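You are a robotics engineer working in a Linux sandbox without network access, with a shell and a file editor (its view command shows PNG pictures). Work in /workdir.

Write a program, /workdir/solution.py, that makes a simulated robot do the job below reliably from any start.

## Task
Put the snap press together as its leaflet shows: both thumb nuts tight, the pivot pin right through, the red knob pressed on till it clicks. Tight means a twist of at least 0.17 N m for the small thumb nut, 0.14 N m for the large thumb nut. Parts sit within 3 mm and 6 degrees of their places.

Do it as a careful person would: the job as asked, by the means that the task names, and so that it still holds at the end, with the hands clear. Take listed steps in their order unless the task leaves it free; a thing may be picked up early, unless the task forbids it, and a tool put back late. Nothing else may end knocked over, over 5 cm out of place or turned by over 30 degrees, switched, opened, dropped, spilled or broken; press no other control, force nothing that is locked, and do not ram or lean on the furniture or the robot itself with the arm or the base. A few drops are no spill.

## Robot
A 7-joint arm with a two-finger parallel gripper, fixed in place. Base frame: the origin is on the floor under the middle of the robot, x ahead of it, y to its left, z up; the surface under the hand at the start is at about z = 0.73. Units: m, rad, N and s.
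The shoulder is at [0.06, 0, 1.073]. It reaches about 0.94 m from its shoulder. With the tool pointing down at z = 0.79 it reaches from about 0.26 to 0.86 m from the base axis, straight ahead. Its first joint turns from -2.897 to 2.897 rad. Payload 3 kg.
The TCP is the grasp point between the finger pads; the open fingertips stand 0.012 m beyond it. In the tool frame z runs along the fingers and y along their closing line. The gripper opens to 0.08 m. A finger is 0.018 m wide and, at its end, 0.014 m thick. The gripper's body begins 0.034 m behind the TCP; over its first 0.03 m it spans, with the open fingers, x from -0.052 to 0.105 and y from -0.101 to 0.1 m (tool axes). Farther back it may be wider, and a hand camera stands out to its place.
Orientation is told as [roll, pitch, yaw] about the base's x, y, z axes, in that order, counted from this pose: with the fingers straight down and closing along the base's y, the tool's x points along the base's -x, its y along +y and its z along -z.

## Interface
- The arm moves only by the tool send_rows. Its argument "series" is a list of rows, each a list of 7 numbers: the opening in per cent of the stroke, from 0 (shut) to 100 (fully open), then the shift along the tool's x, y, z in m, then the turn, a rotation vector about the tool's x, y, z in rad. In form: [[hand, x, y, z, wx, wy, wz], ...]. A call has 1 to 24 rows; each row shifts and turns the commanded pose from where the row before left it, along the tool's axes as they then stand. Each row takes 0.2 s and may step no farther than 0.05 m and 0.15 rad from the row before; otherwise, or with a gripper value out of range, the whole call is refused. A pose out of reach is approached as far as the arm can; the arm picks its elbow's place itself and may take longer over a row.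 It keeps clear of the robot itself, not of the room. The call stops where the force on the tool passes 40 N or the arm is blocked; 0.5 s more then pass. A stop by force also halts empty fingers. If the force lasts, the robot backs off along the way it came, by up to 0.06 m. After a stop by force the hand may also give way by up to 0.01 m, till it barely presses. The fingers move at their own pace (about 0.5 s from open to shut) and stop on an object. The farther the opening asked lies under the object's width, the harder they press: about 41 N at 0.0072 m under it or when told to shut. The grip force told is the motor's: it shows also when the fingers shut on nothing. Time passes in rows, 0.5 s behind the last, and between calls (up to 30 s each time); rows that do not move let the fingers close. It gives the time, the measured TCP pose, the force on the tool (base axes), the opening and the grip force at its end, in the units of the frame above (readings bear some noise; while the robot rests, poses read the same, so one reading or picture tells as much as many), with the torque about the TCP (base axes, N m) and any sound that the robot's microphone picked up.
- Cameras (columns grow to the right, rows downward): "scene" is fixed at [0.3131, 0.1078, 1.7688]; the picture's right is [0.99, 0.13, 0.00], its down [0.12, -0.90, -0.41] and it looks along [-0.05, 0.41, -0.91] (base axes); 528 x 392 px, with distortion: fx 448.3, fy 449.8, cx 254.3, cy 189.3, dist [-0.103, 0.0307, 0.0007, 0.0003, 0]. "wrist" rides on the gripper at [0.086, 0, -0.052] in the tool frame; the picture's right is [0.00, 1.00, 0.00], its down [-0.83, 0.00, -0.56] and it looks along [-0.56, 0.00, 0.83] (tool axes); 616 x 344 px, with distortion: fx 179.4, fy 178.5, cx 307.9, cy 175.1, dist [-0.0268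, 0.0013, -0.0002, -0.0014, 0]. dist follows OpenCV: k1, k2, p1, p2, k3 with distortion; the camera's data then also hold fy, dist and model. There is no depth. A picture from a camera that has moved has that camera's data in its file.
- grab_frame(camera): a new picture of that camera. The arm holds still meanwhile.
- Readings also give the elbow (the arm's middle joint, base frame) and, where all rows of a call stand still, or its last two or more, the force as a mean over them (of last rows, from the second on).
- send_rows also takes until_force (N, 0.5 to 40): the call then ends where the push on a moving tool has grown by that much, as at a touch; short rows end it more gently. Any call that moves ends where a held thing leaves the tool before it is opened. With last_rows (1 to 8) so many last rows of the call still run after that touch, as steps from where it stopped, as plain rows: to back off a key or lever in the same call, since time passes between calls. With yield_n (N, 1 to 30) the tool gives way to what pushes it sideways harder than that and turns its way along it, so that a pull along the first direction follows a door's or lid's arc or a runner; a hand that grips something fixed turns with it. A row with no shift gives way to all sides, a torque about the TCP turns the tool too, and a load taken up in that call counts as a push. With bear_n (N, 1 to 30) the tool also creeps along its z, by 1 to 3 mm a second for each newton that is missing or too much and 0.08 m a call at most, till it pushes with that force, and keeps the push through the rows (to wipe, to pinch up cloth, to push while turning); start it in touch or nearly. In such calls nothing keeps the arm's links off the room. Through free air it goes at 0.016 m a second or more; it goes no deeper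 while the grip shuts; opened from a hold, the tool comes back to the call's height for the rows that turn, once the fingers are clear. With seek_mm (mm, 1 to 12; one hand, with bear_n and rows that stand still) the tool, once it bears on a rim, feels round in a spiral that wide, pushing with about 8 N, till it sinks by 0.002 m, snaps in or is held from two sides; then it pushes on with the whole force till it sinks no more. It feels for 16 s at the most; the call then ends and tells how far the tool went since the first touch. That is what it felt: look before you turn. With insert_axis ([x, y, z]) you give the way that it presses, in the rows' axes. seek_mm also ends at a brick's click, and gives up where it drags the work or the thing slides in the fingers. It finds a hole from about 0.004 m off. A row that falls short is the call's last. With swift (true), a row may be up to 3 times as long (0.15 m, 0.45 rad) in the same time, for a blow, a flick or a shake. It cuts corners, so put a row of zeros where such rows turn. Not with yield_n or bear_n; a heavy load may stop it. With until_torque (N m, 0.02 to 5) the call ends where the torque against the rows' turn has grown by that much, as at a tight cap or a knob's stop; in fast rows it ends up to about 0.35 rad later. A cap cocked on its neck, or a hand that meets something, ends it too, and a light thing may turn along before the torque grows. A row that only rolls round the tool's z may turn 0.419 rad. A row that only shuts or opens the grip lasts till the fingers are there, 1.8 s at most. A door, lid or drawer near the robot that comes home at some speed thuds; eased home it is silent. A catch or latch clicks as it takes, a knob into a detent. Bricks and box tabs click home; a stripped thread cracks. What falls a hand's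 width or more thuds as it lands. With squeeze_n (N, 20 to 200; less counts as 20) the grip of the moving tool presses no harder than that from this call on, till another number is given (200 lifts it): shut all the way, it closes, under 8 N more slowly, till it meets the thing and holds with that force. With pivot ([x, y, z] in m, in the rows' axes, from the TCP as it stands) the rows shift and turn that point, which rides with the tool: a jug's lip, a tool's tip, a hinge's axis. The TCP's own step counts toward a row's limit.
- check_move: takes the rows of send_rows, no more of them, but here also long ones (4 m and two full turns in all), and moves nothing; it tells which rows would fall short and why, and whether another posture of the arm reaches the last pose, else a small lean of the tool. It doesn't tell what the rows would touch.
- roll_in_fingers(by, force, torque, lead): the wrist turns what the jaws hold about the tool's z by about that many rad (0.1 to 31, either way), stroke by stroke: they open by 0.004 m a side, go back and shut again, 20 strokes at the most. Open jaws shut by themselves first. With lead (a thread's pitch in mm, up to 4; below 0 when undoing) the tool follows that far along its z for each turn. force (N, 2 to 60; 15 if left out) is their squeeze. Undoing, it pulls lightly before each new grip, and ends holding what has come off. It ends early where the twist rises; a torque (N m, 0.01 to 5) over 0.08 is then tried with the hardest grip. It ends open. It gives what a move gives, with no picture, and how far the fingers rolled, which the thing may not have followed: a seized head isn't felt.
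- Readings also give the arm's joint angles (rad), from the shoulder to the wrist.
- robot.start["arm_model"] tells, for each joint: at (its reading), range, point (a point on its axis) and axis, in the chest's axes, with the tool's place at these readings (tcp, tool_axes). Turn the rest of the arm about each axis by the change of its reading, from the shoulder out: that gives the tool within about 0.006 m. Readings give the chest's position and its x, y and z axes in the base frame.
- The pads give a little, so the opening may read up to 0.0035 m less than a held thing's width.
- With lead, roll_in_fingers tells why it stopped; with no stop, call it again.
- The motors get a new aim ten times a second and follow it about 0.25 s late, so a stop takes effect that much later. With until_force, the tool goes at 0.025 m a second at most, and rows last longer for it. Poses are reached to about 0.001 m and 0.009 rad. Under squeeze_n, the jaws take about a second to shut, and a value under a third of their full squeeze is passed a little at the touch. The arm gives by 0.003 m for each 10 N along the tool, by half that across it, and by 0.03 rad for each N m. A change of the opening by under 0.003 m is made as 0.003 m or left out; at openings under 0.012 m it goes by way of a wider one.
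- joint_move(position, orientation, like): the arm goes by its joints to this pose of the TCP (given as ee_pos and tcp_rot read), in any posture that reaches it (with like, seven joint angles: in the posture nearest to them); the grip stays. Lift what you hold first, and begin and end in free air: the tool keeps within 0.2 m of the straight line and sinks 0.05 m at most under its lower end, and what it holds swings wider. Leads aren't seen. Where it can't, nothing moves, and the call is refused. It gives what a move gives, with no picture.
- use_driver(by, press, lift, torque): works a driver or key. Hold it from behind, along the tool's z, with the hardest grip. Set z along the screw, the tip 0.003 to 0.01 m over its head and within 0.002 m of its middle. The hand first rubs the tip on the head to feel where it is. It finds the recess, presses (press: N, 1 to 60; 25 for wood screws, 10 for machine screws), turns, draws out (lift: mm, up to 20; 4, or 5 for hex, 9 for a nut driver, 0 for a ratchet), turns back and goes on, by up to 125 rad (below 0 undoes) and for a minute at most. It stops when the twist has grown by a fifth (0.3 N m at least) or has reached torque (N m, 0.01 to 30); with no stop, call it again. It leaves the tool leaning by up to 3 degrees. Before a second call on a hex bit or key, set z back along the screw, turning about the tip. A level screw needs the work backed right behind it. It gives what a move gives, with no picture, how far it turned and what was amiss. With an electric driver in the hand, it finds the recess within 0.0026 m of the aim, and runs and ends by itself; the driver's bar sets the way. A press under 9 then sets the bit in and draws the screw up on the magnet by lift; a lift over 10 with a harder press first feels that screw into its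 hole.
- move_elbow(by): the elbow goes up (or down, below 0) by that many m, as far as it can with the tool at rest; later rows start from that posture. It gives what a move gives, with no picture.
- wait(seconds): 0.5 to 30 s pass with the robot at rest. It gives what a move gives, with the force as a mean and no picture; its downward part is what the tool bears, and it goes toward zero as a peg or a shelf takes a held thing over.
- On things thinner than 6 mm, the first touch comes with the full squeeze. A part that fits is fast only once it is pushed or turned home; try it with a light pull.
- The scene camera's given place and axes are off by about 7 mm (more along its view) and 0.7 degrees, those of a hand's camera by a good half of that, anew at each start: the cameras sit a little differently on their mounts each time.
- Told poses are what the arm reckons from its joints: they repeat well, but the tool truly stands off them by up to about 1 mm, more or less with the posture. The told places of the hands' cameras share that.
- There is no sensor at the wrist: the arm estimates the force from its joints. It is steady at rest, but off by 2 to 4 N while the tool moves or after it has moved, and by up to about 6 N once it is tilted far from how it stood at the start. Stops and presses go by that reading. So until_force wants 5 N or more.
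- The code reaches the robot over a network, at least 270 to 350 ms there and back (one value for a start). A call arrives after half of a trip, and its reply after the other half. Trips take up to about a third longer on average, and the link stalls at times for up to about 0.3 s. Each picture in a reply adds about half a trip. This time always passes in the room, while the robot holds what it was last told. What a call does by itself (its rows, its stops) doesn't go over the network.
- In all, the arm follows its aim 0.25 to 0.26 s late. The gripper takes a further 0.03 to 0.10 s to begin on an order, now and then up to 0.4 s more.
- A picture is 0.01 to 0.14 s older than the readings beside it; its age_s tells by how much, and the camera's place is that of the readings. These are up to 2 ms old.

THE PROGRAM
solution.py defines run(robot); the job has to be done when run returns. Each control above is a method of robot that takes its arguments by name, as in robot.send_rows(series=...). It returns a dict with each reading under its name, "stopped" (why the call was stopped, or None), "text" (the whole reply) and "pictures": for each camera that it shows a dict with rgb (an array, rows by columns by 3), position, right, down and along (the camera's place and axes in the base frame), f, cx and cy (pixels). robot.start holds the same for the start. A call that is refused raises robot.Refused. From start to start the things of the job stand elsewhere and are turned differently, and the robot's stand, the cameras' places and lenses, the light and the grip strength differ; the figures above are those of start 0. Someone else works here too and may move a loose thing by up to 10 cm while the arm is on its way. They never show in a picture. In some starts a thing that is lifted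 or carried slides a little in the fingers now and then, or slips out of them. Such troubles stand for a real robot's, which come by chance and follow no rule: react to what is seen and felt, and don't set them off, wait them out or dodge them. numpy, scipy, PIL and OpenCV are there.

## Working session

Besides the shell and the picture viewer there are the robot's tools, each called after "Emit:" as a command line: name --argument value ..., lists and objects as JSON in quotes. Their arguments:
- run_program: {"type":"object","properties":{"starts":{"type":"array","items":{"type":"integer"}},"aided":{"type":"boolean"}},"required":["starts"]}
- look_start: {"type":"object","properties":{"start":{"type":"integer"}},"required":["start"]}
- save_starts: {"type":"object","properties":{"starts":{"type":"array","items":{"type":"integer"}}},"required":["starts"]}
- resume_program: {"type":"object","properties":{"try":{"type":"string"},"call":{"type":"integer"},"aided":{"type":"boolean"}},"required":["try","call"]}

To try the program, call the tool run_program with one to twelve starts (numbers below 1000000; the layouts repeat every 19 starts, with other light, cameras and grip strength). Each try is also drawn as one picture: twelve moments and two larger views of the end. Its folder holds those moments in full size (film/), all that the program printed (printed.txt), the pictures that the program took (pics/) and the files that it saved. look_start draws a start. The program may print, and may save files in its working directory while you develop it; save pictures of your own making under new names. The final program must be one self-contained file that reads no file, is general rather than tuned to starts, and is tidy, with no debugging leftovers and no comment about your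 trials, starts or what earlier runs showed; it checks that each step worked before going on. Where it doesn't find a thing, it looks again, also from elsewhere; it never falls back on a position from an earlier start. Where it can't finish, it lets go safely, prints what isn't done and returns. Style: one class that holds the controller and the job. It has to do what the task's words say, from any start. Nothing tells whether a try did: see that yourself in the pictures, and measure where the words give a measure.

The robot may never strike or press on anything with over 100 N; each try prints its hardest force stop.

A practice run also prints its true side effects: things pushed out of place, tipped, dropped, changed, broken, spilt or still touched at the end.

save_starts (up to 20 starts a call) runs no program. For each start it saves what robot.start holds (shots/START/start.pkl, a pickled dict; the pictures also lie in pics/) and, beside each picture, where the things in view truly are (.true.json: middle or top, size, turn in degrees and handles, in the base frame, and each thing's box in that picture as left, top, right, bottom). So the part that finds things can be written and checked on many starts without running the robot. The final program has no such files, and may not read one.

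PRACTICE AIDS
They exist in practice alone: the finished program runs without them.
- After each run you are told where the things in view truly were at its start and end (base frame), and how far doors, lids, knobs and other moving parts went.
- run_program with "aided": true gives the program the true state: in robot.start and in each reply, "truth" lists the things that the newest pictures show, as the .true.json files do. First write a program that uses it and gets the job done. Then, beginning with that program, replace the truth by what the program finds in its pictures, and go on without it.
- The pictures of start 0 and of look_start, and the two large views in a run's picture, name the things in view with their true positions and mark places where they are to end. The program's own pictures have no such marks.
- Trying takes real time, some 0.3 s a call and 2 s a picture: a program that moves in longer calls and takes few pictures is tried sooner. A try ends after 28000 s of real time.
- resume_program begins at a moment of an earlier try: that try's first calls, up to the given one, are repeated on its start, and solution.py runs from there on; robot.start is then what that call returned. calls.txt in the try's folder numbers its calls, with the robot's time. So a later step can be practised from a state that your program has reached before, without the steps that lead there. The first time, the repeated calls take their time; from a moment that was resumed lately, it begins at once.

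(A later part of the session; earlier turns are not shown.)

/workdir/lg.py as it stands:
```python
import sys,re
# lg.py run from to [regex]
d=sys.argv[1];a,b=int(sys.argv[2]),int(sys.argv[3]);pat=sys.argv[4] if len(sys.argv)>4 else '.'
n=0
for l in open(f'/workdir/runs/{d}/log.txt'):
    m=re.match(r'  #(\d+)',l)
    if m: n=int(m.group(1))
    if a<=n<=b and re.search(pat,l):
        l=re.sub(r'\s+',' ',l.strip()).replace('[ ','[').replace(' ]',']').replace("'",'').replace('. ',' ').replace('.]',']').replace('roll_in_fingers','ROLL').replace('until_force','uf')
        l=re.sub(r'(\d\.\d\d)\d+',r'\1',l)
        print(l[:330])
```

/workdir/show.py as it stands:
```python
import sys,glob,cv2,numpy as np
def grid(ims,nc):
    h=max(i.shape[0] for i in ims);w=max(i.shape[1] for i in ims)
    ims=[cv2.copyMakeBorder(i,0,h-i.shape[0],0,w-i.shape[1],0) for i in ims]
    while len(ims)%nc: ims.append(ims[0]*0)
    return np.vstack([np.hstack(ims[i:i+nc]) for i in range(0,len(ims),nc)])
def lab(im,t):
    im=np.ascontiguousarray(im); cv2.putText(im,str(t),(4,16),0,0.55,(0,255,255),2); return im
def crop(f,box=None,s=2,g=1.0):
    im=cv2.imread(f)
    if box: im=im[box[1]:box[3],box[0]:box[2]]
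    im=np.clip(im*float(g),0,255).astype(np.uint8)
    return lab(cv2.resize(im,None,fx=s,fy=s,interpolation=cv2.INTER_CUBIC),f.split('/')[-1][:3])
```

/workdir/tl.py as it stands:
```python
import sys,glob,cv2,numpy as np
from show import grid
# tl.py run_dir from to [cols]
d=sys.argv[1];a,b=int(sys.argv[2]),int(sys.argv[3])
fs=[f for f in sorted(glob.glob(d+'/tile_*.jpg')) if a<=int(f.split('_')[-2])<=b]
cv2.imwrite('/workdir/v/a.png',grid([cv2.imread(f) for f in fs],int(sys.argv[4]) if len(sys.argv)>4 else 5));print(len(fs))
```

```bash
cd /workdir; grep -E '==|TWIST' runs/015_start1/log.txt | cut -c1-150; for s in 12 0; do grep -E 'TWIST' runs/015_start$s/log.txt | cut -c1-150; done
```

```text
== fit die holder state 31
== fit lower die state 52
== fit hem guide state 73
== fit small thumb nut state 94
== tighten small thumb nut state 115
TWIST small thumb nut 0.32 None 0.03 -0.03
TWIST small thumb nut 0.32 None 0.045 0.015
TWIST small thumb nut 0.32 None 0.0775 0.0475
TWIST small thumb nut 0.32 None -0.055 -0.055
TWIST small thumb nut 0.28 stopped in row 3: the torque grew by the 0.26749999999999996 0.09749999999999995
TWIST small thumb nut 0.28 None 0.14500000000000002 0.05500000000000002
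TWIST small thumb nut 0.28 stopped in row 4: the torque grew by the 0.15000000000000002 0.08000000000000002
TWIST small thumb nut 0.28 None -0.0125 0.0025000000000000005
TWIST small thumb nut 0.32 None 0.14250000000000002 0.08250000000000002
TWIST small thumb nut 0.32 stopped in row 6: the torque grew by the 0.1975 0.10750000000000001
TWIST small thumb nut 0.32 None 0.1425 0.07749999999999999
TWIST small thumb nut 0.32 stopped in row 5: the torque grew by the 0.0675 0.060000000000000005
TWIST small thumb nut 0.32 None 0.0024999999999999988 -0.0025000000000000014
TWIST small thumb nut 0.32 None 0.0325 0.0925
TWIST small thumb nut 0.32 None 0.0875 0.0875
TWIST small thumb nut 0.32 None 0.08750000000000001 0.05750000000000001
== fit press head state 866
== fit large thumb nut state 890
== tighten large thumb nut state 911
TWIST large thumb nut 0.32 stopped in row 2: the torque grew by the 0.1475 0.07999999999999999
TWIST large thumb nut 0.32 stopped in row 2: the torque grew by the 0.025 0.0
TWIST large thumb nut 0.32 stopped in row 2: the torque grew by the -0.0575 -0.0075
TWIST large thumb nut 0.32 stopped in row 2: the torque grew by the 0.06 0.0
TWIST large thumb nut 0.32 stopped in row 3: the torque grew by the 0.1025 -0.0050000000000000044
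TWIST large thumb nut 0.32 stopped in row 2: the torque grew by the 0.01 0.0025000000000000005
TWIST large thumb nut 0.32 stopped in row 2: the torque grew by the 0.0075 -0.0025000000000000005
TWIST large thumb nut 0.32 stopped in row 2: the torque grew by the 0.065 0.08
TWIST large thumb nut 0.36 stopped in row 3: the torque grew by the 0.004999999999999999 -0.09999999999999999
TWIST large thumb nut 0.36 stopped in row 3: the torque grew by the -0.0925 -0.1225
TWIST large thumb nut 0.36 stopped in row 2: the torque grew by the -0.21 -0.1775
TWIST large thumb nut 0.36 stopped in row 3: the torque grew by the -0.1775 -0.145
TWIST large thumb nut 0.32 stopped in row 2: the torque grew by the 0.0675 -0.012499999999999997
TWIST large thumb nut 0.32 stopped in row 2: the torque grew by the 0.1075 0.027499999999999997
TWIST large thumb nut 0.32 stopped in row 2: the torque grew by the 0.08 -0.02500000000000001
TWIST large thumb nut 0.32 stopped in row 2: the torque grew by the 0.0525 -0.01750000000000001
== fit return spring state 2287
== fit press ram state 2308
== fit press lever state 2330
== fit pivot pin state 2351
== fit palm knob state 2374
== press_on  state 2392
== end state 2432
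TWIST small thumb nut 0.32 None -0.05499999999999999 -0.08499999999999999
TWIST small thumb nut 0.32 None 0.05 -0.0025000000000000022
TWIST small thumb nut 0.32 None 0.0125 0.0225
TWIST small thumb nut 0.32 None -0.0975 0.009999999999999995
TWIST small thumb nut 0.16 None 0.057499999999999996 0.032499999999999994
TWIST small thumb nut 0.16 None 0.0575 0.12
TWIST small thumb nut 0.16 None -0.135 0.01999999999999999
TWIST small thumb nut 0.16 None -0.05000000000000001 -0.02000000000000001
TWIST small thumb nut 0.28 None 0.105 -0.02750000000000001
TWIST small thumb nut 0.28 stopped in row 3: the torque grew by the 0.07500000000000001 0.1625
TWIST small thumb nut 0.28 None -0.1675 -0.1
TWIST small thumb nut 0.28 stopped in row 2: the torque grew by the -0.0275 -0.0024999999999999988
TWIST small thumb nut 0.28 stopped in row 3: the torque grew by the 0.185 0.1775
TWIST small thumb nut 0.28 stopped in row 3: the torque grew by the 0.115 0.1625
TWIST small thumb nut 0.28 stopped in row 3: the torque grew by the 0.027500000000000004 0.04000000000000001
TWIST small thumb nut 0.28 None 0.0725 -0.002500000000000016
TWIST small thumb nut 0.36 None 0.23249999999999998 0.05499999999999999
TWIST small thumb nut 0.36 None 0.0925 -0.012499999999999997
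TWIST small thumb nut 0.36 None 0.13 0.007500000000000007
TWIST small thumb nut 0.36 None 0.1575 -0.08249999999999999
TWIST small thumb nut 0.32 stopped in row 7: the torque grew by the 0.13 0.015000000000000013
TWIST small thumb nut 0.32 stopped in row 9: the torque grew by the 0.23249999999999998 0.04999999999999999
TWIST small thumb nut 0.32 stopped in row 5: the torque grew by the -0.05499999999999999 -0.09749999999999999
TWIST small thumb nut 0.32 stopped in row 2: the torque grew by the 0.007499999999999997 -0.09250000000000001
TWIST small thumb nut 0.32 stopped in row 9: the torque grew by the 0.21000000000000002 -0.034999999999999976
TWIST small thumb nut 0.32 None 0.35000000000000003 0.18000000000000002
TWIST small thumb nut 0.32 stopped in row 4: the torque grew by the 0.255 -0.08500000000000002
TWIST small thumb nut 0.32 None 0.3325 -0.07749999999999996
TWIST large thumb nut 0.28 stopped in row 2: the torque grew by the 0.1775 -0.15500000000000003
TWIST large thumb nut 0.28 stopped in row 3: the torque grew by the 0.1525 -0.2075
TWIST large thumb nut 0.28 stopped in row 3: the torque grew by the 0.10749999999999998 -0.2025
TWIST large thumb nut 0.28 stopped in row 3: the torque grew by the 0.02 -0.24250000000000002
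TWIST large thumb nut 0.28 stopped in row 3: the torque grew by the 0.14750000000000002 -0.3125
TWIST large thumb nut 0.28 stopped in row 3: the torque grew by the 0.125 -0.095
TWIST large thumb nut 0.28 stopped in row 3: the torque grew by the 0.045 -0.105
TWIST large thumb nut 0.28 stopped in row 3: the torque grew by the 0.002499999999999999 -0.1475
TWIST large thumb nut 0.24 stopped in row 5: the torque grew by the 0.0675 -0.1625
TWIST large thumb nut 0.24 stopped in row 3: the torque grew by the 0.11 -0.17250000000000004
TWIST large thumb nut 0.24 stopped in row 3: the torque grew by the -0.185 -0.3275
TWIST large thumb nut 0.24 stopped in row 5: the torque grew by the -0.0025 -0.08
TWIST large thumb nut 0.28 stopped in row 3: the torque grew by the 0.08000000000000002 -0.09749999999999998
TWIST large thumb nut 0.28 stopped in row 3: the torque grew by the 0.2275 -0.035
TWIST large thumb nut 0.28 stopped in row 3: the torque grew by the 0.030000000000000002 -0.195
TWIST large thumb nut 0.28 stopped in row 3: the torque grew by the -0.07 -0.1925
```

View /workdir/runs/015_start1/film.png

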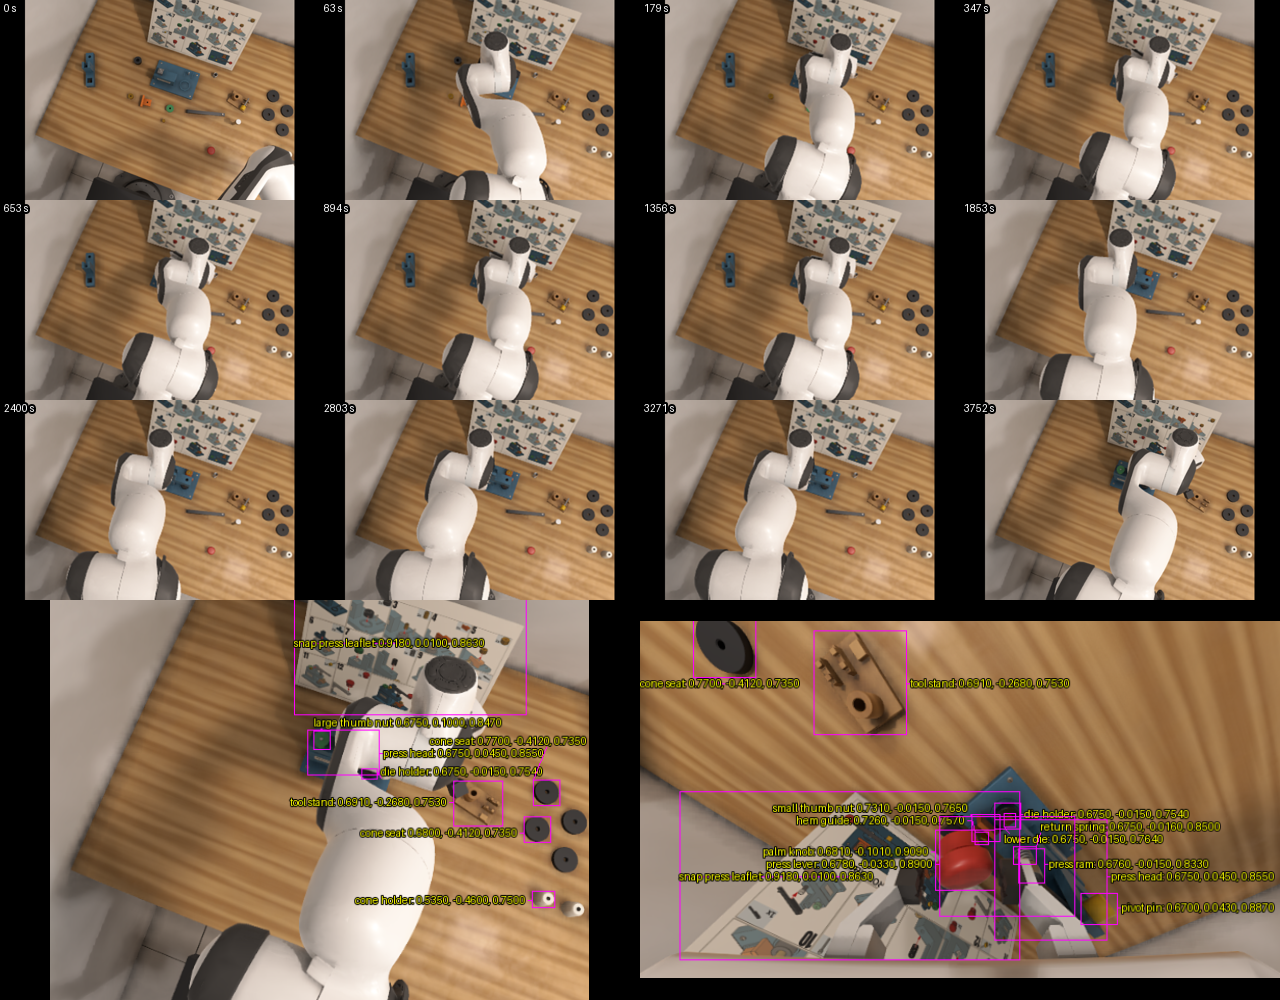

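```bash
cd /workdir && python3 lg.py 015_start1 2287 2440 | grep -v wait | cut -c1-250; python3 tl.py runs/015_start1 2287 2440 7
```

```text
#2288 t3523 21 p=[115.92 94.9 62.41] F=[-0.5 -0.8 0.6] Tz=0.14 w=28.3/0
fit return spring s=0.46 d(tool)=[0.66 0.52 -0.01] r=[-0 -0 0] -> [115.26 94.33 -0.57][0.2 0 90]
colour 0.98
#2291 t3526 2 p=[115.18 94.93 47.41] F=[0.5 -0.6 0.9] Tz=0.20 w=28.3/0
#2292 t3528 7 {uf: 7} p=[116.02 94.58 22.51] F=[-0.9 -0.1 1.7] Tz=0.10 w=28.3/0
fit return spring s=0.47 d(tool)=[-0.32 -0.26 -0.09] r=[-0 0 -0] -> [115.42 94.71 -0.48][0.2 0 90]
colour 0.99
#2295 t3532 3 p=[116.02 94.48 22.2] F=[-0.8 -0 1.9] Tz=0.10 w=18.5/28
#2296 t3534 3 p=[115.5 94.22 52.01] F=[0.2 -1.2 -0.7] Tz=0.04 w=18.5/28
#2297 t3538 19 p=[1.6 -0.75 155.3] F=[0.9 0.5 -0.3] Tz=0.01 w=18.5/28
fit return spring s=0.50 d(tool)=[0.27 -0.06 0.06] r=[0 0.6 0] -> [1.77 -0.54 132.55][-1.1 -0.3 164.7]
fit press head s=0.44 d(tool)=[0.42 -0.33 0.22] r=[-0 0 0.1] -> [2.02 -0.46 79.79][-0 -0 -0.2]
#2300 t3541 2 p=[1.85 -0.71 135.79] F=[-0.1 -0.8 1.8] Tz=0.11 w=18.5/28
fit return spring s=0.56 d(tool)=[0.18 -0.17 -0.1] r=[-0 0.6 0] -> [2.15 -0.38 113.45][-1.4 -0.2 164.7]
fit press head s=0.56 d(tool)=[0.49 -0.44 -0.08] r=[-0 0 0.1] -> [2.1 -0.35 80.09][-0 -0 -0.2]
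#2303 t3544 1 p=[1.35 -0.71 133.9] F=[-0.1 -0.1 1.2] Tz=0.10 w=18.5/28
#2304 t3546 4 {uf: 8} p=[1.84 -0.3 129.7] F=[-0.8 -1.8 5.9] Tz=0.14 w=18.5/28
#2305 t3548 3 p=[1.74 -0.3 129.8] F=[-0.7 -0.2 1.3] Tz=0.11 w=28.7/0
#2306 t3550 3 p=[1.52 -0.57 162.7] F=[-0.1 -1.1 -1.8] Tz=-0.11 w=28.7/0
fit return spring s=0.58 d(tool)=[1.67 0.23 -2.85] r=[0 -0.1 -0] -> [3.52 -0.21 109.86][0.1 -0.4 164.8]
colour 0.98
fit return spring s=0.59 d(tool)=[0.85 0.1 -0.01] r=[0 0 -0] -> [4.37 -0.31 107.99][-0 0 164.8]
== fit press ram state 2308
plan press ram: cost 0.25 w22 hold [-0 -0 87] goal [1.59 -0.7 62][-0 -0 134.9] lean 0 heading 60 (1.8s)
#2309 t3558 16 p=[257.36 -89.08 125.45] F=[-0.3 -0 0.2] Tz=0.06 w=31.8/0
fit press ram s=0.79 d(tool)=[0.14 0.63 0.05] r=[-0 -0 -0] -> [255.99 -88.84 -1.32][0.3 0 90]
colour 0.94
#2312 t3561 2 p=[256.33 -89.35 110.05] F=[-1.1 0.1 2.7] Tz=0.06 w=31.8/0
#2313 t3563 7 {uf: 7} p=[256.56 -88.59 84.95] F=[-0.2 -1.1 1.2] Tz=0.11 w=31.8/0
fit press ram s=0.76 d(tool)=[0.21 0.13 0.13] r=[0 -0 -0] -> [255.92 -89.06 -1.45][0.3 0 90]
colour 0.90
#2316 t3567 3 p=[256.56 -88.69 85.15] F=[-0.2 -1 1] Tz=0.11 w=21.0/28
#2317 t3568 3 p=[256.34 -89.16 115.05] F=[-0.3 -0.6 -1.5] Tz=-0.08 w=21.0/29
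#2318 t3573 17 p=[0.63 0.15 245.2] F=[-1.4 -0.7 -1.5] Tz=0.03 w=21.0/28
fit press ram s=0.67 d(tool)=[-0.1 0.32 0.16] r=[0 0.7 -0] -> [1.56 -0.84 158.45][-1.1 0.2 134.8]
fit press head s=0.64 d(tool)=[0.06 0.4 -0.07] r=[0 -0 -0.1] -> [1.44 -1.01 80.07][0 -0 -0.1]
#2321 t3576 2 p=[1.69 -0.81 226.9] F=[-1.5 -0.4 -0.8] Tz=0.06 w=21.0/28
fit press ram s=0.72 d(tool)=[-0.01 0.04 0.2] r=[0.1 -0.2 -0] -> [1.1 -0.91 139.54][0.1 -0 134.8]
fit press head s=0.68 d(tool)=[0.13 -0.03 -0.11] r=[0 -0 -0.1] -> [1.72 -0.66 80.11][0 -0 -0.1]
#2324 t3579 1 p=[2.38 -0.1 224.19] F=[-0.8 -0.5 -1.2] Tz=-0.01 w=21.0/28
#2325 t3585 24 {uf: 8} p=[0.86 -0.1 176.3] F=[-1.9 -0.1 0.5] Tz=0.06 w=21.0/27
#2326 t3589 15 {uf: 8} p=[0.78 0.27 147.5] F=[-0.4 -1.9 4.9] Tz=0.17 w=21.0/28
#2327 t3591 3 p=[0.68 0.26 147.6] F=[-0.8 -0.7 1.6] Tz=0.16 w=31.1/0
#2328 t3592 3 p=[1.67 -0.01 180.8] F=[-2.1 -0.8 -2.2] Tz=-0.08 w=31.1/0
fit press ram s=0.80 d(tool)=[0.86 -0.15 -1.68] r=[-0.1 -0 0] -> [1.07 -0.55 62.22][0.3 0.3 134.8]
colour 0.93
fit press ram s=0.78 d(tool)=[0.04 -0.36 -0.01] r=[-0 -0 0] -> [1.29 -0.25 62.01][-0 0 134.8]
== fit press lever state 2330
plan press lever: cost 0.28 w14 hold [59.43 0 18.11] goal [-58.41 -0.56 145.99][-0 -0 -0.1] lean 10 heading 90 (0.2s)
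#2331 t3599 16 p=[109.79 -89.79 56.42] F=[-0.2 -0.6 0.6] Tz=0.05 w=24.1/0
fit press lever s=0.75 d(tool)=[0.83 0.23 -0.08] r=[0 0 0.1] -> [53.44 -103.91 -1.18][0.1 0.1 13.8]
colour 0.82
#2334 t3602 1 p=[111.25 -90.06 41.72] F=[-1.2 0 -0.5] Tz=0.08 w=24.1/0
#2335 t3604 7 {uf: 7} p=[110.99 -89.91 17.22] F=[-1 1.1 0.8] Tz=0.13 w=24.1/0
fit press lever s=0.70 d(tool)=[-0.02 0.14 -0.1] r=[0 0 0.1] -> [53.46 -103.96 -1.13][0.1 0.1 13.7]
colour 0.76
#2338 t3608 3 p=[111.09 -90.11 17.32] F=[-0.9 0.4 0.8] Tz=0.09 w=14.0/28
#2339 t3609 3 p=[110.86 -89.97 46.72] F=[-1.2 0.6 -3.9] Tz=-0.06 w=14.0/28
#2340 t3613 15 p=[0.45 -0.47 211.3] F=[-2.2 -0.7 -4.1] Tz=-0.05 w=14.0/28
fit press lever s=0.72 d(tool)=[-0.35 0.27 -0.18] r=[-0 -0.1 0] -> [-58.99 -0.67 192.91][-0.1 -0.1 -0.1]
fit press head s=0.58 d(tool)=[-0.62 0.25 0.11] r=[0 0 0] -> [0.96 -0.95 80][-0 -0 -0.1]
#2343 t3616 2 p=[0.5 -0.13 192.6] F=[-2.1 0.3 -1.8] Tz=0.09 w=14.0/28
fit press lever s=0.75 d(tool)=[-0.18 -0.02 0.16] r=[-0 -0.1 0] -> [-59.26 -0.29 174.3][-0.1 -0 -0.1]
fit press head s=0.74 d(tool)=[-0.69 0.06 0.12] r=[0 0 0] -> [0.89 -0.76 80][-0 -0 -0.1]
#2346 t3620 1 p=[0.39 -0.03 189.5] F=[-2.2 0.5 -1.7] Tz=0.08 w=14.0/28
#2347 t3623 14 {uf: 8} p=[0.63 -0.37 164] F=[-0.4 -1.3 3.4] Tz=0.21 w=14.0/28
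#2348 t3625 3 p=[0.53 -0.47 164.2] F=[-0.8 0.2 0.1] Tz=0.07 w=23.8/0
#2349 t3627 3 p=[0.11 -0.84 195.9] F=[-1.3 0.1 -1.7] Tz=0.02 w=23.8/0
fit press lever s=0.78 d(tool)=[-0.16 0.15 1.26] r=[0 -2 0.1] -> [-60.08 -0.67 147.3][-0 2.3 -0.1]
colour 0.98
fit press lever s=0.56 d(tool)=[-0.02 -0.17 0.01] r=[-0 -0 -0.2] -> [-60.09 -0.79 145.99][0 0 0.2]
== fit pivot pin state 2351
plan pivot pin: cost 2.18 w20 hold [-3 0 -12.5] goal [-58.46 -18.56 155.99][-69.2 69.3 69.2] lean 0 heading -360 (0.1s)
#2352 t3635 24 p=[271.6 -15.76 71.97] F=[-0.2 -0 1] Tz=0.11 w=29.7/0
fit pivot pin s=0.89 d(tool)=[3.58 0.43 -2.68] r=[0 2 0.2] -> [273.24 -5.98 31.87][-58.8 77.7 57]
colour 0.26
#2355 t3638 1 p=[269.87 -18.23 59.87] F=[-0.2 0.6 0.2] Tz=0.10 w=29.7/0
#2356 t3640 7 {uf: 7} p=[270.2 -18.68 35.26] F=[-0.9 0.5 0.5] Tz=0.21 w=29.7/0
fit pivot pin s=0.77 d(tool)=[-0.93 0.11 1.03] r=[-0 -0.8 0] -> [273.37 -5.1 30.64][-58.3 77 57.3]
colour 0.57
#2359 t3643 1 p=[269.5 -17.08 33.87] F=[-0.4 0.2 -1.3] Tz=0.05 w=29.7/0
#2360 t3645 3 p=[269.8 -17.18 33.87] F=[-0.7 -0.2 -1.9] Tz=0.06 w=18.5/28
#2361 t3646 3 p=[269.77 -17.54 63.17] F=[-0.9 -1.5 -0.8] Tz=0.00 w=18.5/28
#2362 t3651 19 p=[-59.35 -100.18 158.14] F=[-1.5 -0.1 0.5] Tz=0.13 w=18.5/28
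fit pivot pin s=0.78 d(tool)=[0.01 0.15 0.09] r=[-0 -0.3 0] -> [-59.44 -87.67 154.83][-69.1 69.3 69]
fit press head s=0.29 d(tool)=[0.75 0.93 -0.05] r=[-0 -0 0] -> [0.65 -1.47 80.03][-0 0 -0.2]
#2365 t3654 2 p=[-59.65 -81.98 158.78] F=[-0.3 -1.4 -0.2] Tz=-0.04 w=18.5/28
fit pivot pin s=0.82 d(tool)=[0.07 -0.05 0.05] r=[-0 0.1 0] -> [-59.6 -69.24 155.95][-69.1 69.3 68.9]
fit press head s=0.39 d(tool)=[0.67 1.09 -0.03] r=[-0 0 0.1] -> [0.48 -1.49 80][-0 0 -0.2]
#2368 t3657 1 p=[-59.66 -78.38 158.79] F=[-0.6 -2.1 -0.3] Tz=-0.02 w=18.5/28
#2369 t3663 24 {uf: 8} p=[-59.77 -33.69 159.98] F=[0.7 -3.3 4] Tz=-0.11 w=18.5/28
#2370 t3664 2 {uf: 8} p=[-59.77 -33.19 160.08] F=[1.2 -5.6 3.6] Tz=-0.01 w=18.5/28 stopped in row 2: TOUCH
#2371 t3666 3 p=[-59.47 -33.29 160.18] F=[0.1 -1.2 0.3] Tz=-0.01 w=28.7/0
#2372 t3668 3 p=[-59.78 -32.46 193.89] F=[-1 -0.1 -1.3] Tz=-0.08 w=28.7/0
fit pivot pin s=0.76 d(tool)=[1.04 -1.63 -1.4] r=[0 0 -0.3] -> [-58.14 -21.7 158.21][-69.6 69.4 69.1]
colour 0.97
fit pivot pin s=0.60 d(tool)=[0.01 -0.04 1.59] r=[-0 -0 0] -> [-58.08 -18.59 156.62][-69.3 69.2 69.1]
== fit palm knob state 2374
plan palm knob: cost 0.43 w34 hold [0.56 -0.32 21.99] goal [87.91 -0.4 165.99][0 -0 165.2] lean 10 heading 45 (0.4s)
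#2375 t3674 17 p=[197.15 -230.96 58.09] F=[-1.1 -0.1 0.5] Tz=0.18 w=43.7/0
fit palm knob s=0.73 d(tool)=[0.77 0.62 0.22] r=[0 0 0] -> [196.24 -232.93 -1.63][0.2 0 90]
colour 0.80
#2378 t3678 1 p=[197.32 -232.03 43.99] F=[-0.7 0.9 0.1] Tz=0.14 w=43.7/0
#2379 t3680 7 {uf: 7} p=[196.55 -231.38 19.2] F=[-0.9 -0.1 0.2] Tz=0.16 w=43.7/0
fit palm knob s=0.73 d(tool)=[-0.21 -0.07 0.11] r=[-0 -0 -0] -> [196.39 -232.8 -1.78][0.2 0 90]
colour 0.83
#2382 t3683 1 p=[196.95 -232.38 19.29] F=[-1 0.3 -0.2] Tz=0.17 w=43.7/0
#2383 t3685 3 p=[196.95 -232.28 19.29] F=[-0.8 0.2 -0.3] Tz=0.17 w=32.2/28
#2384 t3686 3 p=[197.13 -232.14 49.99] F=[-0.7 -0.4 -3] Tz=-0.08 w=32.2/29
#2385 t3692 22 p=[88.68 -0.36 222.47] F=[0 -1.5 0.8] Tz=0.03 w=32.2/28
fit palm knob s=0.79 d(tool)=[-0.01 0.21 -0.11] r=[-0 0.8 -0] -> [88.94 -0.99 201.6][-0.2 0.4 164.9]
fit press lever s=0.38 d(tool)=[0.12 0.74 0.09] r=[-0 -0 0.1] -> [-60.52 -1.34 145.93][-0 0 0.1]
#2388 t3695 2 p=[87.53 -0.72 203.27] F=[0.1 -0.4 2.4] Tz=0.10 w=32.2/28
fit palm knob s=0.72 d(tool)=[0.06 0.13 -0.04] r=[0 0.2 0] -> [87.62 -1.33 182.45][-0.2 -0 165.4]
fit press lever s=0.44 d(tool)=[0.64 1.01 0.27] r=[0 0 -0.1] -> [-60.32 -2.07 145.83][0 -0 0.2]
#2391 t3698 1 p=[87.52 -1.01 200.67] F=[0.6 -0.9 3.2] Tz=0.11 w=32.2/28
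#2392 t3701 9 {uf: 8} p=[87.89 -0.19 190.37] F=[0 -0.2 3.1] Tz=0.07 w=32.2/28 stopped in row 9: TOUCH
== press_on state 2392
#2393 t3703 5 {uf: 20} p=[88.19 -0.39 189.57] F=[0.3 -0.2 8.4] Tz=0.02 w=32.2/28
#2396 t3707 5 {uf: 20} p=[88.39 0.41 188.67] F=[1.2 -0.4 13.1] Tz=0.06 w=32.2/27
#2399 t3710 5 {uf: 20} p=[88.79 0.42 187.77] F=[2.2 0.2 19] Tz=0.08 w=32.2/28
#2402 t3714 5 {uf: 20} p=[88.58 1.62 186.88] F=[1.8 -0.4 23.7] Tz=0.06 w=32.2/28
#2405 t3718 5 {uf: 20} p=[87.07 2.13 182.98] F=[-1.4 -1.6 25.7] Tz=-0.04 w=31.8/28
#2408 t3722 5 {uf: 20} p=[86.26 2.94 178.19] F=[-3.5 1.8 22.7] Tz=0.05 w=32.2/28
#2411 t3725 5 {uf: 20} p=[87.46 1.64 177.18] F=[-2.1 -1.4 30] Tz=0.12 w=31.8/28
#2414 t3729 5 {uf: 20} p=[88.36 2.54 176.08] F=[-1 -2.1 35.2] Tz=0.14 w=31.5/28
#2417 t3733 5 {uf: 20} p=[88.55 2.84 175.08] F=[-0.2 -2.1 40.1] Tz=0.13 w=31.8/28
#2420 t3736 5 {uf: 20} p=[87.76 4.34 177.58] F=[-1.9 -2.3 7.8] Tz=-0.04 w=31.8/28 stopped in row 3: the force on the tool passed its limit at 41 N (the readings are from after the stop); the commanded pose is now the measured one stops so far: 1, the
#2423 t3740 5 {uf: 20} p=[87.66 4.94 177.29] F=[-2.5 -1.8 13.3] Tz=-0.05 w=31.8/28 stops so far: 1, the hardest at 41 N
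#2426 t3744 5 {uf: 20} p=[87.45 6.24 176.59] F=[-2.2 -1.8 18.4] Tz=-0.10 w=31.8/28 stops so far: 1, the hardest at 41 N
#2429 t3749 3 p=[86.66 6.23 179.89] F=[-0.7 -0.9 -0.3] Tz=-0.05 w=41.6/0 stops so far: 1, the hardest at 41 N
#2430 t3750 3 p=[89.02 4.09 200.68] F=[-0.7 -0.3 -0.8] Tz=-0.08 w=41.6/0 stops so far: 1, the hardest at 41 N
fit palm knob s=0.38 d(tool)=[-0.51 0.96 -1] r=[-0 -0 -0] -> [86.51 6.24 156.45][0.1 -2.6 165.4]
colour 0.85
fit palm knob s=0.37 d(tool)=[0.74 1.13 0.08] r=[0 0 0] -> [86.25 4.91 165.99][0 -0 165.4]
== end state 2432
42
```

View /workdir/v/a.png

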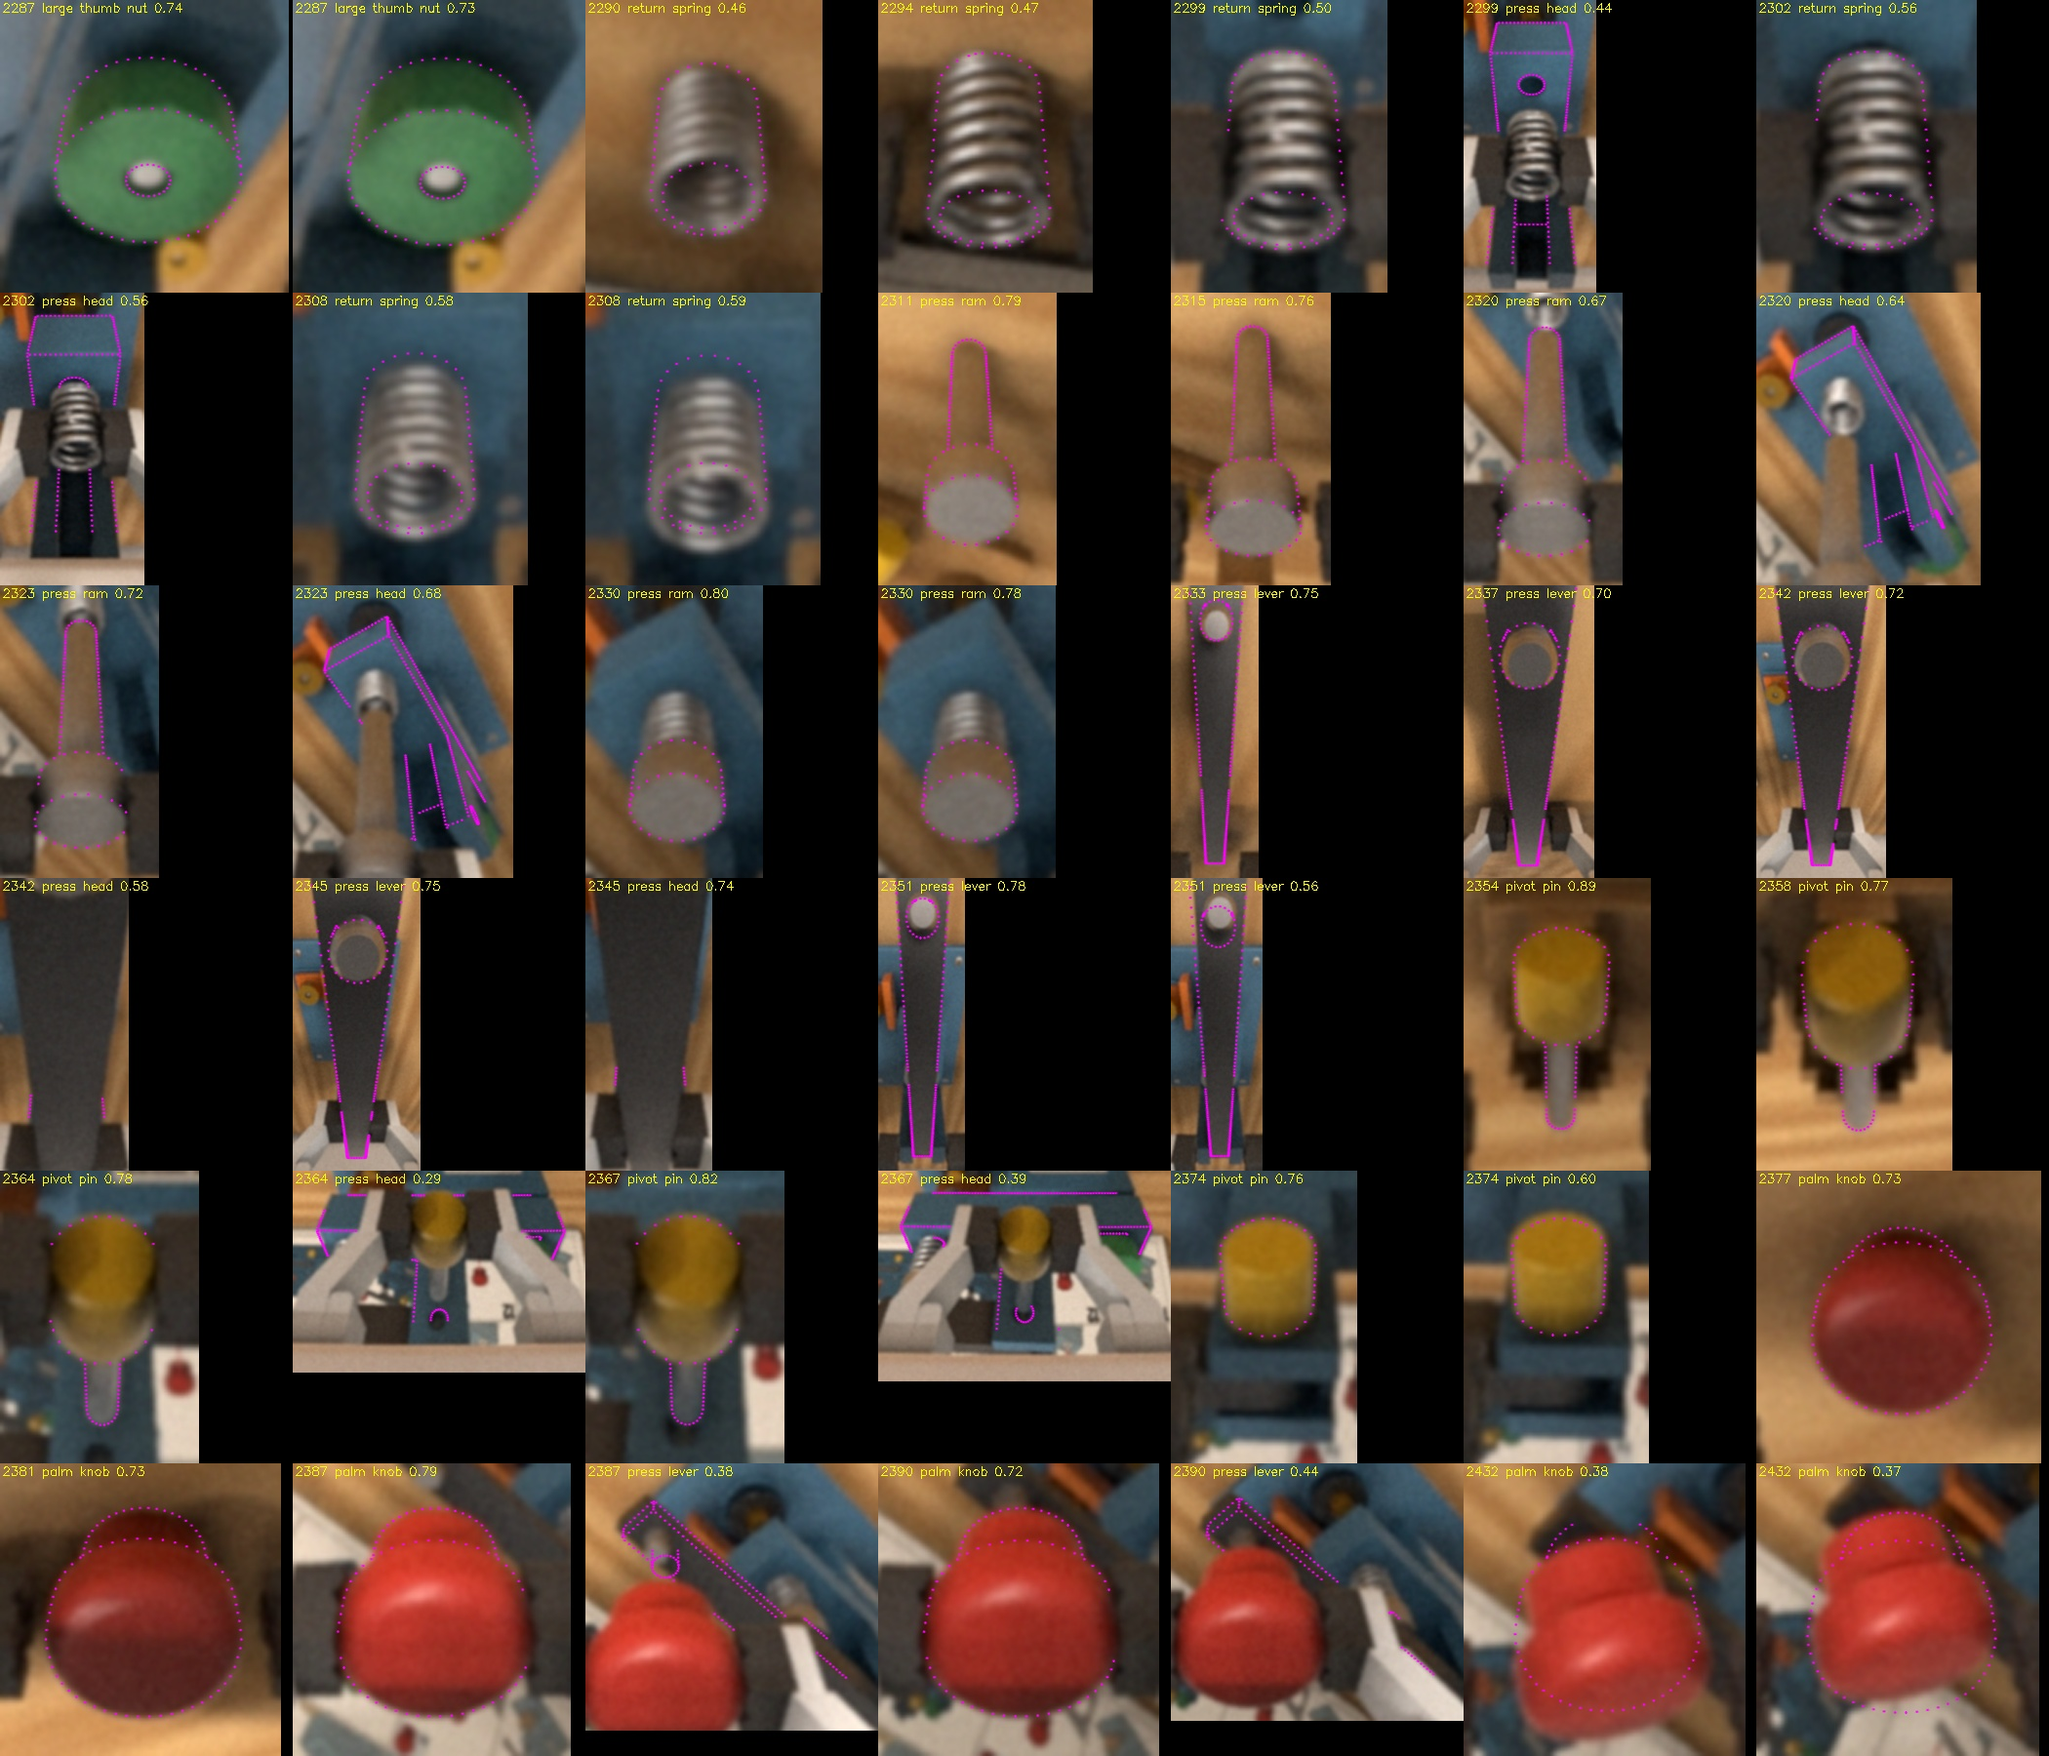

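```bash
cd /workdir && grep -ci click runs/015_start1/log.txt; tail -45 runs/015_start1/calls.txt | grep -v -E 'wait|grab' | cut -c1-200; python3 - <<'E'
import cv2,glob
from show import *
fs=sorted(glob.glob('runs/015_start1/pics/*wrist.png'),key=lambda f:int(f.split('/')[-1].split('_')[0]))
print(fs[-16:])
ims=[crop(f,(220,110,400,290),2.2,1.3) for f in fs[-15:]]
cv2.imwrite('v/a.png',grid(ims,5))
E
```

```text
0
2388 3694.9 s send_rows
2391 3698.1 s send_rows
2392 3701.1 s send_rows
2393 3702.9 s send_rows
2396 3706.7 s send_rows
2399 3710.4 s send_rows
2402 3714.2 s send_rows
2405 3717.9 s send_rows
2408 3721.7 s send_rows
2411 3725.4 s send_rows
2414 3729.2 s send_rows
2417 3733.0 s send_rows
2420 3736.3 s send_rows
2423 3740.1 s send_rows
2426 3743.9 s send_rows
2429 3748.8 s send_rows
2430 3750.3 s send_rows
['runs/015_start1/pics/2461_wrist.png', 'runs/015_start1/pics/2467_wrist.png', 'runs/015_start1/pics/2470_wrist.png', 'runs/015_start1/pics/2475_wrist.png', 'runs/015_start1/pics/2478_wrist.png', 'runs/015_start1/pics/2481_wrist.png', 'runs/015_start1/pics/2484_wrist.png', 'runs/015_start1/pics/2487_wrist.png', 'runs/015_start1/pics/2490_wrist.png', 'runs/015_start1/pics/2493_wrist.png', 'runs/015_start1/pics/2496_wrist.png', 'runs/015_start1/pics/2499_wrist.png', 'runs/015_start1/pics/2502_wrist.png', 'runs/015_start1/pics/2505_wrist.png', 'runs/015_start1/pics/2508_wrist.png', 'runs/015_start1/pics/2512_wrist.png']
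```

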